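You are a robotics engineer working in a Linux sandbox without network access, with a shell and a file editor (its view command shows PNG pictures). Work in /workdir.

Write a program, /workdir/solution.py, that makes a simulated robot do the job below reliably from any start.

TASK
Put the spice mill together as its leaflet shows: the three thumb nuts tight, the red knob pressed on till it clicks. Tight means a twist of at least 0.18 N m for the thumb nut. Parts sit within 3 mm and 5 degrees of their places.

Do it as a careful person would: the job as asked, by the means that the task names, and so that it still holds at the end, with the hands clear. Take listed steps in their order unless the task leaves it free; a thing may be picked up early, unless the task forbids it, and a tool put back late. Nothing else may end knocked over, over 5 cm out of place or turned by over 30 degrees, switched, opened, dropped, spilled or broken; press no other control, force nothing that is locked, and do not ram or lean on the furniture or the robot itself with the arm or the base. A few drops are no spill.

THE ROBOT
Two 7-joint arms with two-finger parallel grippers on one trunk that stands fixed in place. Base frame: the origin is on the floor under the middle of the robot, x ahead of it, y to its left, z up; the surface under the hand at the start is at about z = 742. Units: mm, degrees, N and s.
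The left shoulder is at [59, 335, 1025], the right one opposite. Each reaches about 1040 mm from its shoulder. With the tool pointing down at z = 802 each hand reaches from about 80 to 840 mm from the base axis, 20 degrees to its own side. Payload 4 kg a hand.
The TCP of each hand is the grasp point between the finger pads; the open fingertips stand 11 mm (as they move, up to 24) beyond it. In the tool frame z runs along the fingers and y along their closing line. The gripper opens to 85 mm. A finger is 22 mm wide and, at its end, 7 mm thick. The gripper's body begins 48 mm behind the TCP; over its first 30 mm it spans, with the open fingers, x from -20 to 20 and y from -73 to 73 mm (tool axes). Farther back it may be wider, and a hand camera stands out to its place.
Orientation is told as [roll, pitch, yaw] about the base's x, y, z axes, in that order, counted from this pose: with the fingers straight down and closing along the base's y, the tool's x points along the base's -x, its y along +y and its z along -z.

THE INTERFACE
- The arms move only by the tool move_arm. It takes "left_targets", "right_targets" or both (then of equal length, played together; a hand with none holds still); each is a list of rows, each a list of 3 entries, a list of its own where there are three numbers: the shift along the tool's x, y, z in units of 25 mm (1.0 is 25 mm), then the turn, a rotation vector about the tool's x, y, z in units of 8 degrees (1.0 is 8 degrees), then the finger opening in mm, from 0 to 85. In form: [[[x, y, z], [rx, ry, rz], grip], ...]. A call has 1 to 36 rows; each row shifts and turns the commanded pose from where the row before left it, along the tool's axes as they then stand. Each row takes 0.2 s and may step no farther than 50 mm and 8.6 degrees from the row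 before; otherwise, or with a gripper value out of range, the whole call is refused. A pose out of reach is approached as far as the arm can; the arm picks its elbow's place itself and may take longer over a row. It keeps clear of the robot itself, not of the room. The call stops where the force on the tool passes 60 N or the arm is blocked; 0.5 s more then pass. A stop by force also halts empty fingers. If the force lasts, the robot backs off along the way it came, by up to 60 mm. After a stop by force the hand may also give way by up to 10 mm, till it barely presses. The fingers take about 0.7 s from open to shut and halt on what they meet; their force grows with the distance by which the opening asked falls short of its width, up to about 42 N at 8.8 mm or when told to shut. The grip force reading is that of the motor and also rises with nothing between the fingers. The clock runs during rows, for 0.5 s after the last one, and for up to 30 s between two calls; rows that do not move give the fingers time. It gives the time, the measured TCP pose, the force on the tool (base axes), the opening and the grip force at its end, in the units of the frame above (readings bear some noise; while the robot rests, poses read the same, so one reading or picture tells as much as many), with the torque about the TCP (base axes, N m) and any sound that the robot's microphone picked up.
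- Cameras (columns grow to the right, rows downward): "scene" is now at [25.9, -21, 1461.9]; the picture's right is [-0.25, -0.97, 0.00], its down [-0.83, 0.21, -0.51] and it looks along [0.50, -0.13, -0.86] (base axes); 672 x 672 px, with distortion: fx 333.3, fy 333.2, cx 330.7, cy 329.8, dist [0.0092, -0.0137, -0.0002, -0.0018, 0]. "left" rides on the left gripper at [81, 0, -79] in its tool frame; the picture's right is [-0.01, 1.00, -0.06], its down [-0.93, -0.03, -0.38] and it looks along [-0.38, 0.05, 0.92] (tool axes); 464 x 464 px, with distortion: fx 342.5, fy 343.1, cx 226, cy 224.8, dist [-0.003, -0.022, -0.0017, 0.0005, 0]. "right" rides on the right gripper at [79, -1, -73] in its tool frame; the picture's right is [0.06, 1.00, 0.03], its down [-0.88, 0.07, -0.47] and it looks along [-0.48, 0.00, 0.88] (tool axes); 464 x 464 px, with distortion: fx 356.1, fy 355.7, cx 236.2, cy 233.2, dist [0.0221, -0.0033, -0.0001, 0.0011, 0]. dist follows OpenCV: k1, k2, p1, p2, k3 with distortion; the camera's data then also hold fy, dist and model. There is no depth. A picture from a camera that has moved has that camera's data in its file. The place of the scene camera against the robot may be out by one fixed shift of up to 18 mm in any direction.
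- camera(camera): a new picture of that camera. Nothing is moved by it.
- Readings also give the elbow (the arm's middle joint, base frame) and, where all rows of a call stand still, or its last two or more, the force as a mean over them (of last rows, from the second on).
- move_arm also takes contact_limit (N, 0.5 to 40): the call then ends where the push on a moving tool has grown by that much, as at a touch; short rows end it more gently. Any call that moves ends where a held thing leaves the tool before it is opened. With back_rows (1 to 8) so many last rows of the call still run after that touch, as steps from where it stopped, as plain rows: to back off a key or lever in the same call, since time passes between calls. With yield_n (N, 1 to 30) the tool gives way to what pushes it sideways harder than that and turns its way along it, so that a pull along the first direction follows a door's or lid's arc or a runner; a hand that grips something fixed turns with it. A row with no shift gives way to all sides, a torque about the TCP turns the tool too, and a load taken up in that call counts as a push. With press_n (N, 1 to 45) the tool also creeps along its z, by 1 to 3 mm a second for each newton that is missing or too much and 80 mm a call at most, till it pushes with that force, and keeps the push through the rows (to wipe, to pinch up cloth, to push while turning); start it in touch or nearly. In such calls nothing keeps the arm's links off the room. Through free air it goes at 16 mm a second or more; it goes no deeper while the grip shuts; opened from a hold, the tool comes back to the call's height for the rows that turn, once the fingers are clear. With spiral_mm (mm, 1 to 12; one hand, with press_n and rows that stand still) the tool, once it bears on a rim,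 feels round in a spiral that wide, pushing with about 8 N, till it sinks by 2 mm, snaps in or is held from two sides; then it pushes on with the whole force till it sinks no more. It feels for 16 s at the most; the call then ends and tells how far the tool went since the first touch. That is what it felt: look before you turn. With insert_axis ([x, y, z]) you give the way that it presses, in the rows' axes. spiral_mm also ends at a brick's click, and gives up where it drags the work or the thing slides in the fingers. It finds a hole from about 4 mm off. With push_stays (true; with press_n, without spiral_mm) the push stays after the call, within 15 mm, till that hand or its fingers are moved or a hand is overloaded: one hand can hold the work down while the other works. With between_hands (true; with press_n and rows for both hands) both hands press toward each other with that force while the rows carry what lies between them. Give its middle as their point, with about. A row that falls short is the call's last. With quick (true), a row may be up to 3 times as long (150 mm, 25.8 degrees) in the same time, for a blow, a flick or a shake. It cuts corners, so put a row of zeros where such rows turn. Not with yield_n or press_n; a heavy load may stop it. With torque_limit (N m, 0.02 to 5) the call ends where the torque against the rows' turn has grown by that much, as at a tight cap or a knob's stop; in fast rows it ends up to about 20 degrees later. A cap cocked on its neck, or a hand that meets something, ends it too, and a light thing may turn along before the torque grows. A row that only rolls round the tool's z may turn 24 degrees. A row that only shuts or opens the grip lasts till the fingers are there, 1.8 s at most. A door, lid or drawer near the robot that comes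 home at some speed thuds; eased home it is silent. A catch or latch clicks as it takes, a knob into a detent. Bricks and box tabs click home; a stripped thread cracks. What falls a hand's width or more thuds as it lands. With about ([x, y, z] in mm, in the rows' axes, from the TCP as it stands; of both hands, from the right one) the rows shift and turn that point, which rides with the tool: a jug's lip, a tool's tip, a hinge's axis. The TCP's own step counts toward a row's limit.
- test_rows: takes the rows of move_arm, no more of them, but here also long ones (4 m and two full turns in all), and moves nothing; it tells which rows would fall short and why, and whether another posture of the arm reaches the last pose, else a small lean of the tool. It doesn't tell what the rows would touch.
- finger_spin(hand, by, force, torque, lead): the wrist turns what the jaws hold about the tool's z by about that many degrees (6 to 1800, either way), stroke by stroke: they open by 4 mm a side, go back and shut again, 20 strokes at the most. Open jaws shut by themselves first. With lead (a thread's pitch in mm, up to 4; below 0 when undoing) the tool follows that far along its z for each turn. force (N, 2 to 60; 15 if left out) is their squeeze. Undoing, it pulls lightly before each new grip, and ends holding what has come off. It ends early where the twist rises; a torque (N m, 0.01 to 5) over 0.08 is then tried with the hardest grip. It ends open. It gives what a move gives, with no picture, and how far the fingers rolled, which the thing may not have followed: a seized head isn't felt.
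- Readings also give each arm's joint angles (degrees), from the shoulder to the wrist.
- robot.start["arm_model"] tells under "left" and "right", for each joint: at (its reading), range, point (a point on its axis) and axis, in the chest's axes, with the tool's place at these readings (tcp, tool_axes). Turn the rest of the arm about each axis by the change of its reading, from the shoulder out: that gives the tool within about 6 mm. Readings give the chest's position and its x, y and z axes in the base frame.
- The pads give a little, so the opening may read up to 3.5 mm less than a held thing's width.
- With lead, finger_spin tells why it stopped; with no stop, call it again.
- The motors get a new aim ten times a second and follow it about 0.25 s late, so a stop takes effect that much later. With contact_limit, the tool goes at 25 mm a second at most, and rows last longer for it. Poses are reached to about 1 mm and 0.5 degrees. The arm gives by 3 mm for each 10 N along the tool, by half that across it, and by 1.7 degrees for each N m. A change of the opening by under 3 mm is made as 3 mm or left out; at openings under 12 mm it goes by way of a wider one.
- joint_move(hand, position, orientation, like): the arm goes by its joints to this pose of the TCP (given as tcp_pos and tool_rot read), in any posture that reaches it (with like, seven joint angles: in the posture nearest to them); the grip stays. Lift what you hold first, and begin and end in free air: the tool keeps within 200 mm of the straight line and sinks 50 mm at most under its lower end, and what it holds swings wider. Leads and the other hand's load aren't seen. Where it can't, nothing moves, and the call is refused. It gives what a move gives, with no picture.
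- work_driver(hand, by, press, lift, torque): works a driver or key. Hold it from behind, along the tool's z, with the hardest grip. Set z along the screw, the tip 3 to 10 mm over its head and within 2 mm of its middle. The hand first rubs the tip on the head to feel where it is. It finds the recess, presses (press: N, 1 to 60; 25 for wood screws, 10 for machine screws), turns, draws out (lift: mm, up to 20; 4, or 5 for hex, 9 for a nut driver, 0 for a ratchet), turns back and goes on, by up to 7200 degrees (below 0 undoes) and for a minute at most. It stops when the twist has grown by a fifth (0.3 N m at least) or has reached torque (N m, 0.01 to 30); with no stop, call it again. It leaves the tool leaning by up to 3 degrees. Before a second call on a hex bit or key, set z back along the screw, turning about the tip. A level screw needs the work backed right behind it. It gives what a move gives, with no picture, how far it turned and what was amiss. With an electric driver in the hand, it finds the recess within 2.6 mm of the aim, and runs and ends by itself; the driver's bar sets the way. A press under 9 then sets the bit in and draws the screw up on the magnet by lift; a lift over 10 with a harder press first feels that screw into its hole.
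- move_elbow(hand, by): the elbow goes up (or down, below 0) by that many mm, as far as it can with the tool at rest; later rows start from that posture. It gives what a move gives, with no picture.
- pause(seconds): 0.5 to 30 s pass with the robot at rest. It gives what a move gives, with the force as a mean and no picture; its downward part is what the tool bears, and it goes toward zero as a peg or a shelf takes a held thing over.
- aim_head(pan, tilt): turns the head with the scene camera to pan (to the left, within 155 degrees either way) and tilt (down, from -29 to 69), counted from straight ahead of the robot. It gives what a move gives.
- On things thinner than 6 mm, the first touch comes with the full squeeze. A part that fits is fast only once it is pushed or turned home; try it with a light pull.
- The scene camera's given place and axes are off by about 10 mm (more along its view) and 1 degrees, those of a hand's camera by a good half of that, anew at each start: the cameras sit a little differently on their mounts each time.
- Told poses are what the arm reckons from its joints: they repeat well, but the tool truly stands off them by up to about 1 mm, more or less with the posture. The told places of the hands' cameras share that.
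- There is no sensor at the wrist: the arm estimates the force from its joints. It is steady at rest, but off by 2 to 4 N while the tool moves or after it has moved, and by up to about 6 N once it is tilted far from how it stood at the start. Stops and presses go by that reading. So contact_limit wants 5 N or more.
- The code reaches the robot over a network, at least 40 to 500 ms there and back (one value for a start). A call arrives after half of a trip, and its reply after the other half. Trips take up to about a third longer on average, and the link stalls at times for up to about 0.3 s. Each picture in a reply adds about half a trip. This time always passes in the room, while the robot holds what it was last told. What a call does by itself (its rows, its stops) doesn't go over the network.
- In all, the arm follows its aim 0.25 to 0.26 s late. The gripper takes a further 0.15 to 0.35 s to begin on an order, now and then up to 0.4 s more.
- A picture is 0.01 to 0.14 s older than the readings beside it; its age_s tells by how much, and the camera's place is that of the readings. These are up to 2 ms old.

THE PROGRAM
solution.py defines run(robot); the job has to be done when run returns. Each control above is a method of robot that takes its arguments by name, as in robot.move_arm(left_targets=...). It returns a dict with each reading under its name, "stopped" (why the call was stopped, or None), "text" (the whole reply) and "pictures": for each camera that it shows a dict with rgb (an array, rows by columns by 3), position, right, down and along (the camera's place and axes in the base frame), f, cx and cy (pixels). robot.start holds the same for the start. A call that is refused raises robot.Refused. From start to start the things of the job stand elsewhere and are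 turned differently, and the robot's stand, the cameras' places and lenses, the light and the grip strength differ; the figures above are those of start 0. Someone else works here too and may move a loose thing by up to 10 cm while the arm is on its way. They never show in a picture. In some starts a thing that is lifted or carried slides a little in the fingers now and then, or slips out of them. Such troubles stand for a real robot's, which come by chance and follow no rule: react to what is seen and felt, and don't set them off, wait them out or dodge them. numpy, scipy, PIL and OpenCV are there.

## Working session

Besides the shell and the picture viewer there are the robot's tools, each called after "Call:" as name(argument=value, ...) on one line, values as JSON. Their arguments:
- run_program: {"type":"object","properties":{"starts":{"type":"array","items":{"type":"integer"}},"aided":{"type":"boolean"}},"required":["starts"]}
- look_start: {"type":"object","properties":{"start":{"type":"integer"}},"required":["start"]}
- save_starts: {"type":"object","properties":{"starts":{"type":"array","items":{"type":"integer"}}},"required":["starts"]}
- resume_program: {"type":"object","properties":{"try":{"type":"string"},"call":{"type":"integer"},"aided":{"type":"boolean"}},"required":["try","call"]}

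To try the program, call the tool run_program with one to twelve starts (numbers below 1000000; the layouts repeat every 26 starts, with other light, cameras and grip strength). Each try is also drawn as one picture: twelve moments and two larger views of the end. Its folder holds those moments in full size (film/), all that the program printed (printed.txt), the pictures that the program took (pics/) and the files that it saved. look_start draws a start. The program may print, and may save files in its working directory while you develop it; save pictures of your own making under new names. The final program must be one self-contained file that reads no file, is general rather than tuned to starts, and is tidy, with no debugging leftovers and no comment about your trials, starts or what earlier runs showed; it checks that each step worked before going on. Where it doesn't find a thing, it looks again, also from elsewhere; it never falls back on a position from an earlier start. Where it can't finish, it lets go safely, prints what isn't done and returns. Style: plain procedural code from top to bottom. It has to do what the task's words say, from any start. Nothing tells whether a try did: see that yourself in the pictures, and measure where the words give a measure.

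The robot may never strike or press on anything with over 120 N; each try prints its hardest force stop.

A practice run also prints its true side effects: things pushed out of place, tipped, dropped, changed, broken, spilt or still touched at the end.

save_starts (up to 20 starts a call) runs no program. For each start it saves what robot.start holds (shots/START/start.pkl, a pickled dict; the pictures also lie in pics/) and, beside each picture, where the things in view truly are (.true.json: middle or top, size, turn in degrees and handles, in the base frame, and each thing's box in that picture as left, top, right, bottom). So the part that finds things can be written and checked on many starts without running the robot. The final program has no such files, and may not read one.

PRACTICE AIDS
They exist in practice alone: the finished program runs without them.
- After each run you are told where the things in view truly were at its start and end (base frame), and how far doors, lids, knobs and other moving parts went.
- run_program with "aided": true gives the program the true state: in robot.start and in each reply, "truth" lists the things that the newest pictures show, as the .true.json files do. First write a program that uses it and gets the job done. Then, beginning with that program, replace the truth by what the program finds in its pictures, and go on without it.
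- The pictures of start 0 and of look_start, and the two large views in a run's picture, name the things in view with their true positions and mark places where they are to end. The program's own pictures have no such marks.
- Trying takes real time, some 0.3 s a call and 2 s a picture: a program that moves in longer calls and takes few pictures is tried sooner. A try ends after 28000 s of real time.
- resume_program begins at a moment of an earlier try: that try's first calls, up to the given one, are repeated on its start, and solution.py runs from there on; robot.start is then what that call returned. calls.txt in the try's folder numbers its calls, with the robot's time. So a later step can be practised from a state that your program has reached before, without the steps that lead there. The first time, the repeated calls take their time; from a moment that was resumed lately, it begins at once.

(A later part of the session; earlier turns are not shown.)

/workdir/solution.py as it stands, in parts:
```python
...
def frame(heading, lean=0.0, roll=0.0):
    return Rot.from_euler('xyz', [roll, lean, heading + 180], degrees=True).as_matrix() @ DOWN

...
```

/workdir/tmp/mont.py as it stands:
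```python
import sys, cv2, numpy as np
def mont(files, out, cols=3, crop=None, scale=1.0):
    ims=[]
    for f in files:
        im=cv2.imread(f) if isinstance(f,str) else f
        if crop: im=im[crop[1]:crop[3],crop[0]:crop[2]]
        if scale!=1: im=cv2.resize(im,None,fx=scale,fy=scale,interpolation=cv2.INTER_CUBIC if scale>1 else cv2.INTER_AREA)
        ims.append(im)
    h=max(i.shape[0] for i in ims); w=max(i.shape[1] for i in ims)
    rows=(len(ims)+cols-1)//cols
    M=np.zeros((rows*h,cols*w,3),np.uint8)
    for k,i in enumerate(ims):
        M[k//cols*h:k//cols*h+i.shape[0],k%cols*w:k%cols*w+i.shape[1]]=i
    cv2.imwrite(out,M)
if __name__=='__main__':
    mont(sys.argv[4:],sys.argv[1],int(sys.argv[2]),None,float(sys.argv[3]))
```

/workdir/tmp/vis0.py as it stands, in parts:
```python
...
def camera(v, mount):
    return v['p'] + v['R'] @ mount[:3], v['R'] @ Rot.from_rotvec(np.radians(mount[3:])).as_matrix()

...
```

View /workdir/tmp/m1.png

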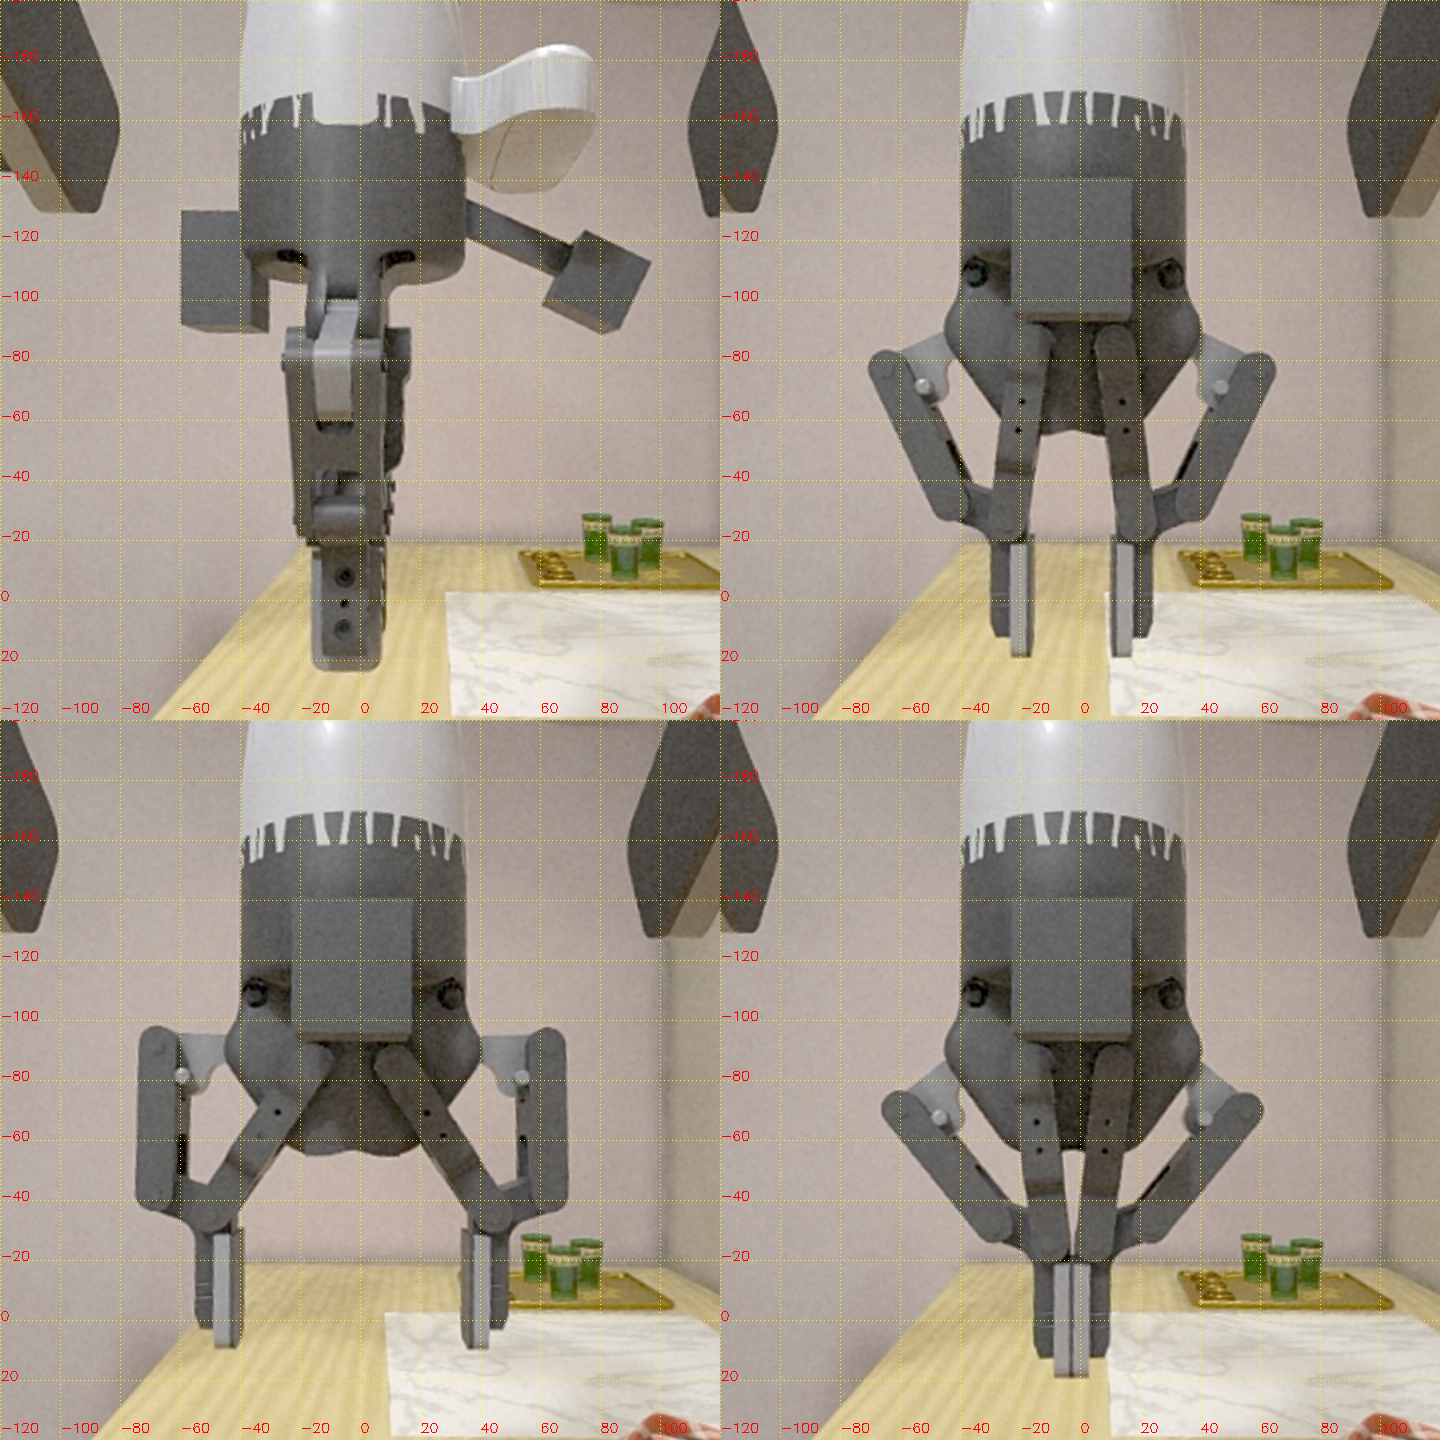

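```bash
cd /workdir; head -8 runs/008_start0/printed.txt | cut -c1-200; cat runs/007_start0/calls.txt; python3 - <<'E'
import pickle,numpy as np
d=pickle.load(open('/workdir/shots/0/start.pkl','rb'))['arm_model']
for h in d:
    P=np.array(d[h]['point']);A=np.array(d[h]['axis'])
    print(h,[round(float(np.linalg.norm(P[i]-P[j])),1) for i,j in((1,3),(3,5))],np.linalg.norm(P[5]-d[h]['tcp']))
for i in range(13):
    d=pickle.load(open(f'/workdir/shots/{i}/start.pkl','rb')); print(d['chest position'],d['arm_model']['left']['point'][0],d['head pan, tilt'])
for n in 'cd':
    print(pickle.load(open(f'/workdir/runs/007_start0/{n}.pkl','rb'))['state']['text'])
E
```

```text
before [667.2 -46.2 847.3] [25.1 27.9  0. ] [-1.7, -1.1, 0.4] [0.05, -0.39, 0.06] 40.3 [20.8, 44.0, -6.9, 87.7, 12.7, 21.0, -10.3] ["right joints allow a turn about the tool's z of: [220.0, -230.0]"]
shut [667.3 -46.7 847.3] [25.  27.9  0.1] [-0.6, -2.7, 0.1] [0.17, -0.25, 0.02] 9.5 [20.9, 44.0, -6.8, 87.7, 12.7, 21.0, -10.3] ["right joints allow a turn about the tool's z of: [220.0, -230.0]"]
[0, 0, 3] [667.4 -46.7 847.3] [25.1 27.7  0.1] [-1.2, -3.8, -6.0] [0.04, -0.29, 0.05] 9.5 [20.8, 44.0, -6.8, 87.5, 12.7, 21.4, -10.3] ["right joints allow a turn about the tool's z of: [220.0, -230.0]
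[0, 0, 3] [667.  -46.  847.4] [25.1 27.5  0. ] [-1.9, -1.7, -13.5] [0.14, -0.32, 0.07] 9.5 [20.8, 44.0, -7.0, 87.3, 12.6, 21.8, -10.2] ["right joints allow a turn about the tool's z of: [220.0, -230.0
[0, 0, 3] [666.8 -46.2 847.4] [25.1 27.4  0. ] [-1.7, -0.9, -15.8] [0.11, -0.32, 0.08] 9.5 [20.8, 44.0, -7.0, 87.3, 12.6, 21.9, -10.1] ["right joints allow a turn about the tool's z of: [220.0, -230.0
[0, 0, 3] [667.3 -46.1 849.7] [25.1 27.3  0. ] [-1.6, -1.3, -15.6] [-0.03, -0.18, 0.12] 9.5 [20.7, 43.9, -7.2, 87.0, 12.5, 22.3, -10.0] ["right joints allow a turn about the tool's z of: [220.0, -230.
[-17, 0, 0] [650.3 -46.1 859.2] [25.  27.3 -0.1] [-0.9, -0.8, -16.7] [-0.03, -0.14, -0.12] 9.5 [21.6, 41.5, -6.7, 90.0, 12.5, 21.8, -11.0] ["right joints allow a turn about the tool's z of: [220.0, -2
{'name': 'spice mill body', 'centre': [645.0, -45.0, 828.0], 'size': [174.0, 126.0, 149.0], 'yaw': -82.0, 'tilt': 0, 'foot_top_z': [753.0, 902.0]}
1 5.3 s move_arm
2 8.9 s move_arm
3 9.0 s camera
4 10.8 s move_arm
5 10.9 s camera
6 12.3 s move_arm
7 12.4 s camera
8 14.8 s move_arm
9 14.9 s camera
10 19.4 s move_arm
11 22.8 s move_arm
12 25.1 s move_arm
13 26.2 s move_arm
14 26.3 s camera
left [420.7, 314.4] 309.50006462034867
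right [420.7, 314.4] 309.50008077543373
[0.1, -0.0, 1024.8] [60.0, 330.0, -128.4] [-14.4, 59.2]
[-0.0, 0.0, 1024.8] [60.0, 330.0, -128.4] [4.5, 50.6]
[0.1, -0.1, 1024.7] [60.0, 330.0, -128.4] [6.6, 51.0]
[0.0, 0.1, 1024.7] [60.0, 330.0, -128.4] [8.6, 54.8]
[0.0, 0.0, 1024.7] [60.0, 330.0, -128.4] [-9.6, 56.1]
[-0.0, -0.0, 1024.8] [60.0, 330.0, -128.4] [-10.0, 48.7]
[0.0, -0.1, 1024.9] [60.0, 330.0, -128.4] [2.5, 54.4]
[-0.1, -0.1, 1024.9] [60.0, 330.0, -128.4] [-10.8, 59.1]
[-0.1, -0.1, 1024.8] [60.0, 330.0, -128.4] [-13.0, 51.1]
[-0.0, 0.1, 1025.0] [60.0, 330.0, -128.4] [3.1, 55.1]
[-0.1, 0.1, 1024.8] [60.0, 330.0, -128.4] [-10.7, 43.9]
[0.1, 0.1, 1024.7] [60.0, 330.0, -128.4] [-10.3, 46.7]
[-0.0, 0.2, 1024.8] [60.0, 330.0, -128.4] [-11.7, 52.5]
time: 12.3
left_tcp_pos: [379.4, 449.7, 1029.6]
left_tool_rot: [0.0, 0.1, -179.7]
left_force: [-0.5, -0.2, 0.7]
left_mean force: [-0.54, -0.3, 0.75]
left_torque: [-0.09, -0.04, -0.05]
left_opening: 85.1
left_grip_force: 0.1
left_joint angles: [-25.1, 6.2, -4.8, 103.2, 0.5, 70.6, 19.9]
left_elbow: [98.0, 353.9, 1443.0]
right_tcp_pos: [672.5, -44.1, 853.3]
right_tool_rot: [-0.3, -0.1, -81.9]
right_force: [-2.1, -1.4, -0.7]
right_mean force: [-0.84, -1.1, -0.77]
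right_torque: [0.11, 0.15, 0.03]
right_opening: 9.5
right_grip_force: 41.7
right_joint angles: [20.7, 62.4, -14.5, 39.7, 13.1, 79.3, 68.0]
right_elbow: [410.0, -203.9, 1221.0]
right joints allow a turn about the tool's z of: [260.0, -120.0]
chest position: [0.0, -0.0, 1024.8]
chest axes: [[1.0, 0.0, 0.0001], [0.0, 1.0, 0.0], [-0.0001, 0.0, 1.0]]
head pan, tilt: [-14.4, 59.2]
time: 14.8
left_tcp_pos: [379.7, 449.7, 1029.5]
left_tool_rot: [0.0, 0.0, -179.7]
left_force: [-0.6, -0.3, 0.8]
left_mean force: [-0.54, -0.3, 0.75]
left_torque: [-0.11, -0.05, -0.03]
left_opening: 85.1
left_grip_force: 0.0
left_joint angles: [-25.1, 6.2, -4.8, 103.2, 0.5, 70.6, 19.9]
left_elbow: [98.0, 353.9, 1443.0]
right_tcp_pos: [670.9, -44.8, 853.9]
right_tool_rot: [-1.1, -0.4, -82.0]
right_force: [0.2, 0.1, -13.0]
right_mean force: [0.73, -0.04, -13.96]
right_torque: [0.03, -0.38, -0.05]
right_opening: 9.5
right_grip_force: 42.0
right_joint angles: [20.8, 62.8, -14.5, 38.5, 13.1, 80.8, 68.0]
right_elbow: [411.1, -202.0, 1217.9]
right joints allow a turn about the tool's z of: [260.0, -110.0]
chest position: [0.4, -0.0, 1024.8]
chest axes: [[1.0, 0.0, -0.0003], [0.0, 1.0, 0.0], [0.0003, 0.0, 1.0]]
head pan, tilt: [-14.4, 59.2]
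```

```bash
cd /workdir; cat > src/a_head.py <<'E'
"""Assemble the spice mill in the leaflet's order.

Things are found by fitting edge models of them to the hand cameras' pictures. Lengths are in mm,
angles in degrees, and a pose is a 4 x 4 matrix in the base frame.
"""
import itertools
from types import SimpleNamespace

import cv2
import numpy as np
from scipy.spatial.transform import Rotation

HANDS = ('left', 'right')
SIDE = {'left': 1, 'right': -1}
UP = np.array([0.0, 0.0, 1.0])

now = SimpleNamespace()


class GiveUp(Exception):
    """The job cannot be carried on."""


class Setback(Exception):
    """A step went wrong and may be tried again."""


# ---------------------------------------------------------------- poses

def wrap(angle):
    return (angle + 180.0) % 360.0 - 180.0


def norm(v):
    return np.linalg.norm(v, axis=-1)


def unit(v):
    return v / (norm(v)[..., None] + 1e-9)


def bearing(v):
    return np.degrees(np.arctan2(v[1], v[0]))


def angle_between(a, b):
    return np.degrees(np.arccos(np.clip(unit(a) @ unit(b), -1, 1)))


def turn(vector):
    return Rotation.from_rotvec(np.radians(vector)).as_matrix()


def turn_vector(R):
    return np.degrees(Rotation.from_matrix(R).as_rotvec())


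def pose(p=(0, 0, 0), R=np.eye(3)):
    T = np.eye(4)
    T[:3, :3], T[:3, 3] = R, p
    return T


def inverse(T):
    return pose(-T[:3, 3] @ T[:3, :3], T[:3, :3].T)


def apply(T, points):
    return np.asarray(points, float) @ T[:3, :3].T + T[:3, 3]


def shifted(T, by):
    return pose(T[:3, 3] + by, T[:3, :3])


def turned_about(T, point, vector):
    R = turn(vector)
    return pose(point + R @ (T[:3, 3] - point), R @ T[:3, :3])


def between(A, B, share):
    swing = turn_vector(B[:3, :3] @ A[:3, :3].T)
    return pose(A[:3, 3] + share * (B[:3, 3] - A[:3, 3]), turn(share * swing) @ A[:3, :3])


def apart(A, B):
    return norm(A[:3, 3] - B[:3, 3]), norm(turn_vector(A[:3, :3].T @ B[:3, :3]))


def hand_axes(heading, lean=0.0, roll=0.0):
    """Fingers down, the camera on the side `heading`; `lean` swings the fingers toward that side."""
    return Rotation.from_euler('xyz', [roll, lean, heading + 180], degrees=True).as_matrix() * [-1, 1, -1]


def swing_onto(a, b):
    """The shortest turn that takes direction a to direction b."""
    return unit(np.cross(a, b)) * angle_between(a, b)
E
cat > src/c_motion.py <<'E'


# ---------------------------------------------------------------- the arms

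UPPER_ARM, FOREARM, WRIST_TO_TCP = 420.7, 314.4, 309.5
FULL_STRETCH = 718.0


def shoulder(hand):
    return np.array([59.0, 335.0 * SIDE[hand], 1025.0])


def posture(hand, T):
    """Shoulder-to-wrist distance, wrist bend and wrist twist of the arm with its elbow up."""
    x, z = T[:3, 0], T[:3, 2]
    span = T[:3, 3] - WRIST_TO_TCP * z - shoulder(hand)
    stretch, way = norm(span), unit(span)
    along = min((UPPER_ARM ** 2 - FOREARM ** 2 + stretch ** 2) / (2 * stretch), UPPER_ARM)
    forearm = span - along * way - np.sqrt(UPPER_ARM ** 2 - along ** 2) * unit(UP - way[2] * way)
    return stretch, angle_between(forearm, z), np.degrees(np.arctan2(forearm @ T[:3, 1], forearm @ x))


def strain(hand, T):
    """Zero for an easy pose, more toward the joints' limits, infinite beyond them."""
    stretch, bend, twist = posture(hand, T)
    if not (280 < stretch < FULL_STRETCH and 16 < bend < 110 and abs(twist) < 163):
        return np.inf
    return (max(0, stretch - 640) / 60 + max(0, 340 - stretch) / 60 + max(0, 35 - bend) / 15
            + max(0, bend - 95) / 15 + max(0, abs(twist) - 110) / 50)


def within_reach(hand, T):
    """The pose, leant about its TCP if the arm is too short for it."""
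    for _ in range(50):
        if posture(hand, T)[0] < FULL_STRETCH - 2:
            break
        T = turned_about(T, T[:3, 3], unit(np.cross(T[:3, 2], T[:3, 3] - shoulder(hand))))
    return T


def reading(hand, name):
    return np.array(now.reply[f'{hand}_{name}'], float)


def tool(hand):
    roll, pitch, yaw = reading(hand, 'tool_rot')
    return pose(reading(hand, 'tcp_pos'), hand_axes(yaw - 180, pitch, roll))


def play(hand, path, rest=0, **options):
    """Send the tool through the poses of `path`. Returns why it was stopped, or None."""
    path = list(path)
    path += [path[-1] if path else now.aim[hand]] * rest
    for first in range(0, len(path), 36):
        rows, aim = [], now.aim[hand]
        for T in path[first:first + 36]:
            step, aim = inverse(aim) @ T, T
            rows.append([(step[:3, 3] / 25).tolist(), (turn_vector(step[:3, :3]) / 8).tolist(), now.grip[hand]])
        now.reply = now.robot.move_arm(**{hand + '_targets': rows}, **options)
        gap, twist = apart(aim, tool(hand))
        followed = gap < 6 and twist < 2.5 and not now.reply['stopped'] and 'press_n' not in options
        now.aim[hand] = between(aim, tool(hand), 0.5 if followed else 1.0)
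        if now.reply['stopped']:
            return now.reply['stopped']
    return None


def line_path(A, B, step):
    gap, twist = apart(A, B)
    count = int(max(1, np.ceil(gap / step), np.ceil(twist / 8)))
    return [between(A, B, (i + 1) / count) for i in range(count)]


def straight(hand, T, step=20.0, **options):
    return play(hand, line_path(now.aim[hand], T, step), **options)


def set_grip(hand, opening):
    now.grip[hand] = float(np.clip(opening, 0, 85))
    play(hand, [], rest=1)


def settle(hand, T, point=(0, 0, 0), tolerance=0.35):
    """Correct the pose till `point` (tool frame) lies sideways within the tolerance of where T puts it."""
    for attempt in range(8):
        miss = apply(T, point) - apply(tool(hand), point)
        if norm(miss[:2]) < tolerance * (1 + attempt / 8) and abs(miss[2]) < 0.9 and apart(T, tool(hand))[1] < 0.6:
            return
        straight(hand, T, 5)


def swing_path(hand, A, B, step):
    """From A to B, twisting the wrist the way round that stays inside its range."""
    tilts = [swing_onto(-UP, T[:3, 2]) for T in (A, B)]
    start, end = [bearing(turn(-tilt) @ T[:3, 0]) for tilt, T in zip(tilts, (A, B))]

    def at(share, spin):
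        R = turn(tilts[0] + share * (tilts[1] - tilts[0])) @ hand_axes(start + share * spin)
        return within_reach(hand, pose(A[:3, 3] + share * (B[:3, 3] - A[:3, 3]), R))

    spin = wrap(end - start)
    twists = [-SIDE[hand] * reading(hand, 'joint angles')[6]]
    twists += [posture(hand, at(share, spin))[2] for share in np.linspace(0, 1, 12)]
    spin -= 360 * np.round(np.unwrap(twists, period=360)[-1] / 360)
    count = int(max(1, np.ceil(apart(A, B)[0] / step), np.ceil(np.hypot(spin, norm(tilts[1] - tilts[0])) / 7.5)))
    marks = [A] + [at((i + 1) / count, spin) for i in range(count)]
    return [T for a, b in zip(marks, marks[1:]) for T in line_path(a, b, 45)]
E
cat > tmp/collect.py <<'E'

import pickle
def fly(hand, T):
    play(hand, swing_path(hand, now.aim[hand], T, 40), rest=1)
    print(hand, np.round(T[:3,3]), np.round(apart(T, tool(hand)),1), np.round(posture(hand, T)), reading(hand, 'joint angles'))

def run(robot):
    now.robot, now.reply = robot, robot.start
    now.aim = {h: tool(h) for h in HANDS}
    now.grip = {h: 85.0 for h in HANDS}
    truth = list(robot.start['truth'])
    b = [t for t in truth if t['name'].endswith('body')][0]
    mount = {}
    for h in HANDS:
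        p = robot.start['pictures'][h]
        mount[h] = inverse(tool(h)) @ pose(p['position'], Rotation.from_matrix(np.c_[p['right'], p['down'], p['along']]).as_matrix())
    park = {h: pose([330, 480 * SIDE[h], 1040], hand_axes(0)) for h in HANDS}
    for h in HANDS:
        fly(h, park[h])
    data = []
    def snap(h, tag):
        r = robot.camera(camera=h)
        truth.extend(r['truth'])
        data.append({'tag': tag, 'hand': h, 'pic': r['pictures'][h], 'tool': tool(h), 'opening': float(reading(h, 'opening'))})
    for h, spots in (('left', [(430, 340, 45), (680, 340, 0), (680, 110, -20), (430, 110, -55)]), ('right', [(430, -400, -45), (680, -400, 0), (680, -140, 20), (430, -140, 55)])):
        for x, y, heading in spots:
            R = hand_axes(heading, 22)
            fly(h, pose(np.array([x, y, 1072]) - R @ mount[h][:3, 3], R))
            snap(h, 'survey')
        c = np.array(b['centre']); c[2] = 812
        az = bearing(c - shoulder(h))
        for dh, lean in ((-110, 0), (-35, 28), (20, -12), (100, 10)):
            R = hand_axes(az + dh, lean)
            for k in range(4):
                T = pose(c - R @ (mount[h][:3, 3] + mount[h][:3, :3] @ [0, -25, 235]), R)
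                T[2, 3] = max(T[2, 3], 950)
                R = within_reach(h, T)[:3, :3]
            fly(h, within_reach(h, T))
            snap(h, 'body')
        fly(h, park[h])
    pickle.dump({'views': data, 'truth': list({(t['name'], tuple(t['centre'])): t for t in truth}.values())}, open('data.pkl', 'wb'))
E
cat src/a_head.py src/c_motion.py tmp/collect.py > solution.py
```

```text
(no output)
```

Call:
run_program(starts=[1], aided=true)

```text
start 1: the program ran to its end; ended at 70 s after 36 calls; force stops 0; side effects: none; picture: runs/009_start1/film.png
truly, at the start (base frame, mm): spice mill body middle [720.0, 88.0, 810.0], turned 2.0 degrees; mill drawer middle [587.0, 338.0, 754.0], turned 105.0 degrees; grinding ring middle [613.0, -322.0, 747.0], turned -21.0 degrees; grinding cone middle [450.0, 28.0, 753.0], turned -68.0 degrees; brass hopper middle [713.0, -89.0, 764.0], turned -4.0 degrees; spindle sleeve middle [672.0, 194.0, 757.0], turned -34.0 degrees; hopper cover middle [628.0, 245.0, 747.0], turned 134.0 degrees; crank middle [532.0, -149.0, 749.0], turned -140.0 degrees; thumb nut middle [657.0, -260.0, 745.0], turned 12.0 degrees; thumb nut middle [764.0, -157.0, 745.0], turned 30.0 degrees; thumb nut middle [537.0, 55.0, 745.0], turned -77.0 degrees; crank knob middle [767.0, 209.0, 750.0], turned 14.0 degrees
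truly, at the end (base frame, mm): spice mill body middle [720.0, 88.0, 810.0], turned 2.0 degrees; mill drawer middle [587.0, 338.0, 754.0], turned 105.0 degrees; grinding ring middle [613.0, -322.0, 747.0], turned -21.0 degrees; grinding cone middle [450.0, 28.0, 753.0], turned -68.0 degrees; brass hopper middle [713.0, -89.0, 764.0], turned -4.0 degrees; spindle sleeve middle [672.0, 194.0, 757.0], turned -34.0 degrees; hopper cover middle [628.0, 245.0, 747.0], turned 134.0 degrees; crank middle [532.0, -149.0, 749.0], turned -140.0 degrees; thumb nut middle [657.0, -260.0, 745.0], turned 12.0 degrees; thumb nut middle [764.0, -157.0, 745.0], turned 30.0 degrees; thumb nut middle [537.0, 55.0, 745.0], turned -77.0 degrees; crank knob middle [767.0, 209.0, 750.0], turned 14.0 degrees
left [ 330.  480. 1040.] [0.7 0.2] [447.  72. -28.] [-33.9   1.4  -4.6 106.3   0.   72.3  29.5]
right [ 330. -480. 1040.] [0.9 0.2] [447.  72.  28.] [-48.7   2.  -19.6 105.8   0.5  72.4  29. ]
left [399. 312. 974.] [1.1 0. ] [365.  49.  84.] [ -8.2   4.3 -30.9 122.1  30.2  49.5 -86.3]
left [639. 343. 974.] [1.  0.2] [520.  41.  -1.] [-25.3  30.7 -36.8  90.4  28.3  44.7 -20.9]
left [642. 127. 974.] [1.1 0.1] [556.  44.  -1.] [ -4.1  36.1 -39.4  82.6  32.4  49.  -22.6]
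left [408. 145. 974.] [0.1 0.4] [380.  38. -51.] [-43.9  20.2 -77.1 118.8  17.6  37.1  13.8]
left [706. 110. 963.] [0.7 0.3] [ 697.   83. -111.] [  4.4  62.5 -63.1  36.5  54.5  92.   94. ]
left [664. 151. 950.] [0.6 0.3] [563.  47. -65.] [-24.6  51.5 -63.7  79.7  36.9  49.9  19.1]
left [684.  98. 960.] [0.9 0.3] [656.  69.  18.] [  2.5  50.8 -41.3  54.6  29.9  72.2 -35.3]
left [694.  60. 960.] [0.3 0.4] [683.  76. 108.] [  21.2   52.1  -18.6   44.3   25.7   77.6 -113.9]
left [ 330.  480. 1040.] [1.3 0.1] [447.  72. -28.] [-91.    5.9 -66.2 105.3   5.6  72.3  23.3]
right [ 400. -370.  972.] [0.5 0.2] [352.  44. -73.] [-28.4   2.9 -38.4 124.1  28.7  44.4 -73.7]
right [ 638. -400.  972.] [1.8 0.4] [523.  41.  11.] [-37.   33.9 -45.3  89.4  32.2  46.2 -17.4]
right [ 640. -155.  972.] [0.3 0.4] [546.  43.   5.] [-11.4  37.5 -47.4  84.5  38.3  50.2 -24.8]
right [ 406. -175.  972.] [1.2 0.1] [371.  39.  58.] [-53.6  26.2 -86.6 120.4  26.   39.8   9.4]
right [680.  47. 950.] [1.3 0.2] [ 676.   65. -109.] [  25.4   51.3  -16.    48.1   14.4   64.8 -115.2]
right [670.  80. 950.] [0.4 0.3] [659.  58. -53.] [ 34.1  50.9 -19.   53.8  39.6  61.7 -60.8]
right [676.  66. 950.] [0.3 0.4] [620.  42.  16.] [ 17.2  48.5 -36.8  66.5  44.7  47.9  -6.7]
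right [682.  62. 950.] [0.9 0.5] [657.  56. 107.] [  8.1  59.6 -59.5  53.   47.   63.8  79.4]
right [ 330. -480. 1040.] [1.7 0.3] [447.  72.  28.] [-74.    3.3 -46.5 105.4   2.7  72.4  26.4]
```

```bash
cd /workdir; sed -i 's/^    print(hand, np.round/    if apart(T, tool(hand))[0] > 3: print(hand, np.round/' tmp/collect.py; cat src/a_head.py src/c_motion.py tmp/collect.py > solution.py
```

```text
(no output)
```

Call:
run_program(starts=[2,4,5,7,8,9], aided=true)

```text
start 2: the program ran to its end; ended at 74 s after 36 calls; force stops 0; side effects: none; picture: runs/010_start2/film.png
truly, at the start (base frame, mm): spice mill body middle [484.0, 118.0, 813.0], turned -4.0 degrees; mill drawer middle [616.0, 307.0, 749.0], turned 81.0 degrees; grinding ring middle [753.0, -245.0, 740.0], turned 74.0 degrees; grinding cone middle [653.0, 95.0, 747.0], turned -151.0 degrees; brass hopper middle [567.0, -223.0, 760.0], turned -172.0 degrees; spindle sleeve middle [825.0, 60.0, 752.0], turned 70.0 degrees; hopper cover middle [706.0, -36.0, 741.0], turned -29.0 degrees; crank middle [732.0, 198.0, 742.0], turned -44.0 degrees; thumb nut middle [607.0, -59.0, 738.0], turned 50.0 degrees; thumb nut middle [640.0, -93.0, 738.0], turned 49.0 degrees; thumb nut middle [516.0, -84.0, 738.0], turned -39.0 degrees; crank knob middle [714.0, 322.0, 743.0], turned -143.0 degrees
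truly, at the end (base frame, mm): spice mill body middle [484.0, 118.0, 813.0], turned -4.0 degrees; mill drawer middle [616.0, 307.0, 749.0], turned 81.0 degrees; grinding ring middle [753.0, -245.0, 740.0], turned 74.0 degrees; grinding cone middle [653.0, 95.0, 747.0], turned -151.0 degrees; brass hopper middle [567.0, -223.0, 760.0], turned -172.0 degrees; spindle sleeve middle [825.0, 60.0, 752.0], turned 70.0 degrees; hopper cover middle [706.0, -36.0, 741.0], turned -29.0 degrees; crank middle [732.0, 198.0, 742.0], turned -44.0 degrees; thumb nut middle [607.0, -59.0, 738.0], turned 50.0 degrees; thumb nut middle [640.0, -93.0, 738.0], turned 49.0 degrees; thumb nut middle [516.0, -84.0, 738.0], turned -39.0 degrees; crank knob middle [714.0, 322.0, 743.0], turned -143.0 degrees; charcoal basket middle [464.0, -713.0, 756.0], turned -82.0 degrees

start 4: the program ran to its end; ended at 69 s after 36 calls; force stops 0; side effects: none; picture: runs/010_start4/film.png
truly, at the start (base frame, mm): spice mill body middle [477.0, -76.0, 820.0], turned -176.0 degrees; mill drawer middle [439.0, 53.0, 763.0], turned 101.0 degrees; grinding ring middle [535.0, -357.0, 755.0], turned 141.0 degrees; grinding cone middle [717.0, 125.0, 761.0], turned 7.0 degrees; brass hopper middle [622.0, -362.0, 773.0], turned 60.0 degrees; spindle sleeve middle [656.0, -219.0, 766.0], turned 116.0 degrees; hopper cover middle [572.0, 164.0, 756.0], turned 155.0 degrees; crank middle [448.0, -292.0, 757.0], turned -155.0 degrees; thumb nut middle [729.0, -128.0, 754.0], turned -94.0 degrees; thumb nut middle [505.0, -194.0, 754.0], turned -49.0 degrees; thumb nut middle [599.0, -149.0, 754.0], turned -128.0 degrees; crank knob middle [475.0, 151.0, 758.0], turned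 -69.0 degrees; red napkin middle [648.0, 316.0, 772.0], its own corners [[695.0, 409.0, 748.0], [625.0, 346.0, 747.0], [635.0, 203.0, 747.0], [702.0, 357.0, 747.0]], 17% lying open
truly, at the end (base frame, mm): spice mill body middle [477.0, -76.0, 820.0], turned -176.0 degrees; mill drawer middle [439.0, 53.0, 763.0], turned 101.0 degrees; grinding ring middle [535.0, -357.0, 755.0], turned 141.0 degrees; grinding cone middle [717.0, 125.0, 761.0], turned 7.0 degrees; brass hopper middle [622.0, -362.0, 773.0], turned 60.0 degrees; spindle sleeve middle [656.0, -219.0, 766.0], turned 116.0 degrees; hopper cover middle [572.0, 164.0, 756.0], turned 155.0 degrees; crank middle [448.0, -292.0, 757.0], turned -155.0 degrees; thumb nut middle [729.0, -128.0, 754.0], turned -94.0 degrees; thumb nut middle [505.0, -194.0, 754.0], turned -49.0 degrees; thumb nut middle [599.0, -149.0, 754.0], turned -128.0 degrees; crank knob middle [475.0, 151.0, 758.0], turned -69.0 degrees; charcoal basket middle [388.0, -818.0, 772.0], turned -62.0 degrees; red napkin middle [648.0, 316.0, 772.0], its own corners [[695.0, 409.0, 748.0], [625.0, 346.0, 747.0], [635.0, 203.0, 747.0], [702.0, 357.0, 747.0]], 17% lying open

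start 5: the program ran to its end; ended at 80 s after 36 calls; force stops 0; side effects: none; picture: runs/010_start5/film.png
truly, at the start (base frame, mm): spice mill body middle [687.0, -89.0, 827.0], turned 81.0 degrees; mill drawer middle [606.0, 121.0, 765.0], turned -95.0 degrees; grinding ring middle [516.0, -91.0, 757.0], turned -91.0 degrees; grinding cone middle [797.0, -158.0, 763.0], turned 119.0 degrees; brass hopper middle [383.0, -212.0, 776.0], turned -135.0 degrees; spindle sleeve middle [832.0, 38.0, 768.0], turned 19.0 degrees; hopper cover middle [720.0, 76.0, 758.0], turned -136.0 degrees; crank middle [747.0, -365.0, 759.0], turned 100.0 degrees; thumb nut middle [642.0, -244.0, 755.0], turned -39.0 degrees; thumb nut middle [575.0, 273.0, 755.0], turned 118.0 degrees; thumb nut middle [559.0, -282.0, 755.0], turned 179.0 degrees; crank knob middle [677.0, 207.0, 760.0], turned -154.0 degrees; red napkin middle [773.0, 358.0, 773.0], its own corners [[824.0, 448.0, 749.0], [752.0, 389.0, 748.0], [754.0, 246.0, 748.0], [829.0, 396.0, 748.0]], 17% lying open
truly, at the end (base frame, mm): spice mill body middle [687.0, -89.0, 827.0], turned 81.0 degrees; mill drawer middle [606.0, 121.0, 765.0], turned -95.0 degrees; grinding ring middle [516.0, -91.0, 757.0], turned -91.0 degrees; grinding cone middle [797.0, -158.0, 763.0], turned 119.0 degrees; brass hopper middle [383.0, -212.0, 776.0], turned -135.0 degrees; spindle sleeve middle [832.0, 38.0, 768.0], turned 19.0 degrees; hopper cover middle [720.0, 76.0, 758.0], turned -136.0 degrees; crank middle [747.0, -365.0, 759.0], turned 100.0 degrees; thumb nut middle [642.0, -244.0, 755.0], turned -39.0 degrees; thumb nut middle [575.0, 273.0, 755.0], turned 118.0 degrees; thumb nut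 middle [559.0, -282.0, 755.0], turned 179.0 degrees; crank knob middle [677.0, 207.0, 760.0], turned -154.0 degrees; charcoal basket middle [483.0, -760.0, 773.0], turned -82.0 degrees

start 7: the program ran to its end; ended at 67 s after 36 calls; force stops 0; side effects: none; picture: runs/010_start7/film.png
truly, at the start (base frame, mm): spice mill body middle [705.0, 24.0, 806.0], turned 165.0 degrees; mill drawer middle [493.0, -44.0, 748.0], turned -69.0 degrees; grinding ring middle [620.0, -288.0, 740.0], turned -105.0 degrees; grinding cone middle [680.0, -146.0, 746.0], turned -172.0 degrees; brass hopper middle [790.0, -285.0, 758.0], turned -117.0 degrees; spindle sleeve middle [770.0, 111.0, 751.0], turned -23.0 degrees; hopper cover middle [726.0, 193.0, 740.0], turned -81.0 degrees; crank middle [501.0, -222.0, 742.0], turned -68.0 degrees; thumb nut middle [628.0, -226.0, 738.0], turned -100.0 degrees; thumb nut middle [626.0, -89.0, 738.0], turned -63.0 degrees; thumb nut middle [545.0, 177.0, 738.0], turned -145.0 degrees; crank knob middle [501.0, 63.0, 743.0], turned 81.0 degrees
truly, at the end (base frame, mm): spice mill body middle [705.0, 24.0, 806.0], turned 165.0 degrees; mill drawer middle [493.0, -44.0, 748.0], turned -69.0 degrees; grinding ring middle [620.0, -288.0, 740.0], turned -105.0 degrees; grinding cone middle [680.0, -146.0, 746.0], turned -172.0 degrees; brass hopper middle [790.0, -285.0, 758.0], turned -117.0 degrees; spindle sleeve middle [770.0, 111.0, 751.0], turned -23.0 degrees; hopper cover middle [726.0, 193.0, 740.0], turned -81.0 degrees; crank middle [501.0, -222.0, 742.0], turned -68.0 degrees; thumb nut middle [628.0, -226.0, 738.0], turned -100.0 degrees; thumb nut middle [626.0, -89.0, 738.0], turned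 -63.0 degrees; thumb nut middle [545.0, 177.0, 738.0], turned -145.0 degrees; crank knob middle [501.0, 63.0, 743.0], turned 81.0 degrees

start 8: the program ran to its end; ended at 65 s after 36 calls; force stops 0; side effects: none; picture: runs/010_start8/film.png
truly, at the start (base frame, mm): spice mill body middle [688.0, -131.0, 830.0], turned -96.0 degrees; mill drawer middle [462.0, 1.0, 766.0], turned 107.0 degrees; grinding ring middle [819.0, 184.0, 758.0], turned -97.0 degrees; grinding cone middle [509.0, 172.0, 764.0], turned 30.0 degrees; brass hopper middle [767.0, -358.0, 778.0], turned -87.0 degrees; spindle sleeve middle [655.0, 159.0, 770.0], turned 92.0 degrees; hopper cover middle [537.0, -118.0, 758.0], turned 81.0 degrees; crank middle [610.0, -285.0, 760.0], turned -10.0 degrees; thumb nut middle [452.0, -115.0, 756.0], turned 158.0 degrees; thumb nut middle [612.0, -329.0, 756.0], turned -95.0 degrees; thumb nut middle [671.0, -509.0, 756.0], turned 133.0 degrees; crank knob middle [666.0, 69.0, 761.0], turned 122.0 degrees
truly, at the end (base frame, mm): spice mill body middle [688.0, -131.0, 830.0], turned -96.0 degrees; mill drawer middle [462.0, 1.0, 766.0], turned 107.0 degrees; grinding ring middle [819.0, 184.0, 758.0], turned -97.0 degrees; grinding cone middle [509.0, 172.0, 764.0], turned 30.0 degrees; brass hopper middle [767.0, -358.0, 778.0], turned -87.0 degrees; spindle sleeve middle [655.0, 159.0, 770.0], turned 92.0 degrees; hopper cover middle [537.0, -118.0, 758.0], turned 81.0 degrees; crank middle [610.0, -285.0, 760.0], turned -10.0 degrees; thumb nut middle [452.0, -115.0, 756.0], turned 158.0 degrees; thumb nut middle [612.0, -329.0, 756.0], turned -95.0 degrees; thumb nut middle [671.0, -509.0, 756.0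], turned 133.0 degrees; crank knob middle [666.0, 69.0, 761.0], turned 122.0 degrees

start 9: the program ran to its end; ended at 65 s after 36 calls; force stops 0; side effects: none; picture: runs/010_start9/film.png
truly, at the start (base frame, mm): spice mill body middle [693.0, 35.0, 825.0], turned -98.0 degrees; mill drawer middle [820.0, 15.0, 763.0], turned 174.0 degrees; grinding ring middle [450.0, 337.0, 755.0], turned -35.0 degrees; grinding cone middle [633.0, 209.0, 761.0], turned 106.0 degrees; brass hopper middle [703.0, -313.0, 774.0], turned 138.0 degrees; spindle sleeve middle [515.0, 227.0, 766.0], turned -29.0 degrees; hopper cover middle [574.0, 278.0, 755.0], turned 83.0 degrees; crank middle [641.0, -208.0, 757.0], turned 40.0 degrees; thumb nut middle [590.0, -81.0, 753.0], turned 58.0 degrees; thumb nut middle [566.0, -295.0, 753.0], turned -109.0 degrees; thumb nut middle [827.0, -211.0, 753.0], turned -70.0 degrees; crank knob middle [549.0, 117.0, 758.0], turned -1.0 degrees; red napkin middle [693.0, 465.0, 770.0], its own corners [[730.0, 562.0, 747.0], [668.0, 492.0, 746.0], [692.0, 351.0, 746.0], [743.0, 511.0, 746.0]], 17% lying open
truly, at the end (base frame, mm): spice mill body middle [693.0, 35.0, 825.0], turned -98.0 degrees; mill drawer middle [820.0, 15.0, 763.0], turned 174.0 degrees; grinding ring middle [450.0, 337.0, 755.0], turned -35.0 degrees; grinding cone middle [633.0, 209.0, 761.0], turned 106.0 degrees; brass hopper middle [703.0, -313.0, 774.0], turned 138.0 degrees; spindle sleeve middle [515.0, 227.0, 766.0], turned -29.0 degrees; hopper cover middle [574.0, 278.0, 755.0], turned 83.0 degrees; crank middle [641.0, -208.0, 757.0], turned 40.0 degrees; thumb nut middle [590.0, -81.0, 753.0], turned 58.0 degrees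; thumb nut middle [566.0, -295.0, 753.0], turned -109.0 degrees; thumb nut middle [827.0, -211.0, 753.0], turned -70.0 degrees; crank knob middle [549.0, 117.0, 758.0], turned -1.0 degrees; charcoal basket middle [555.0, -709.0, 770.0], turned -65.0 degrees
```

```bash
cd /workdir; python3 - <<'E'
import sys,pickle,glob; sys.path.insert(0,'tmp')
from mont import mont
ims=[]
for r in ('009_start1','010_start5','010_start9'):
    d=pickle.load(open(f'runs/{r}/data.pkl','rb'))
    ims+=[v['pic']['rgb'][:,:,::-1] for v in d['views'] if v['tag']=='survey']
mont(ims,'tmp/m1.png',4,None,.6)
E
```

```text
(no output)
```

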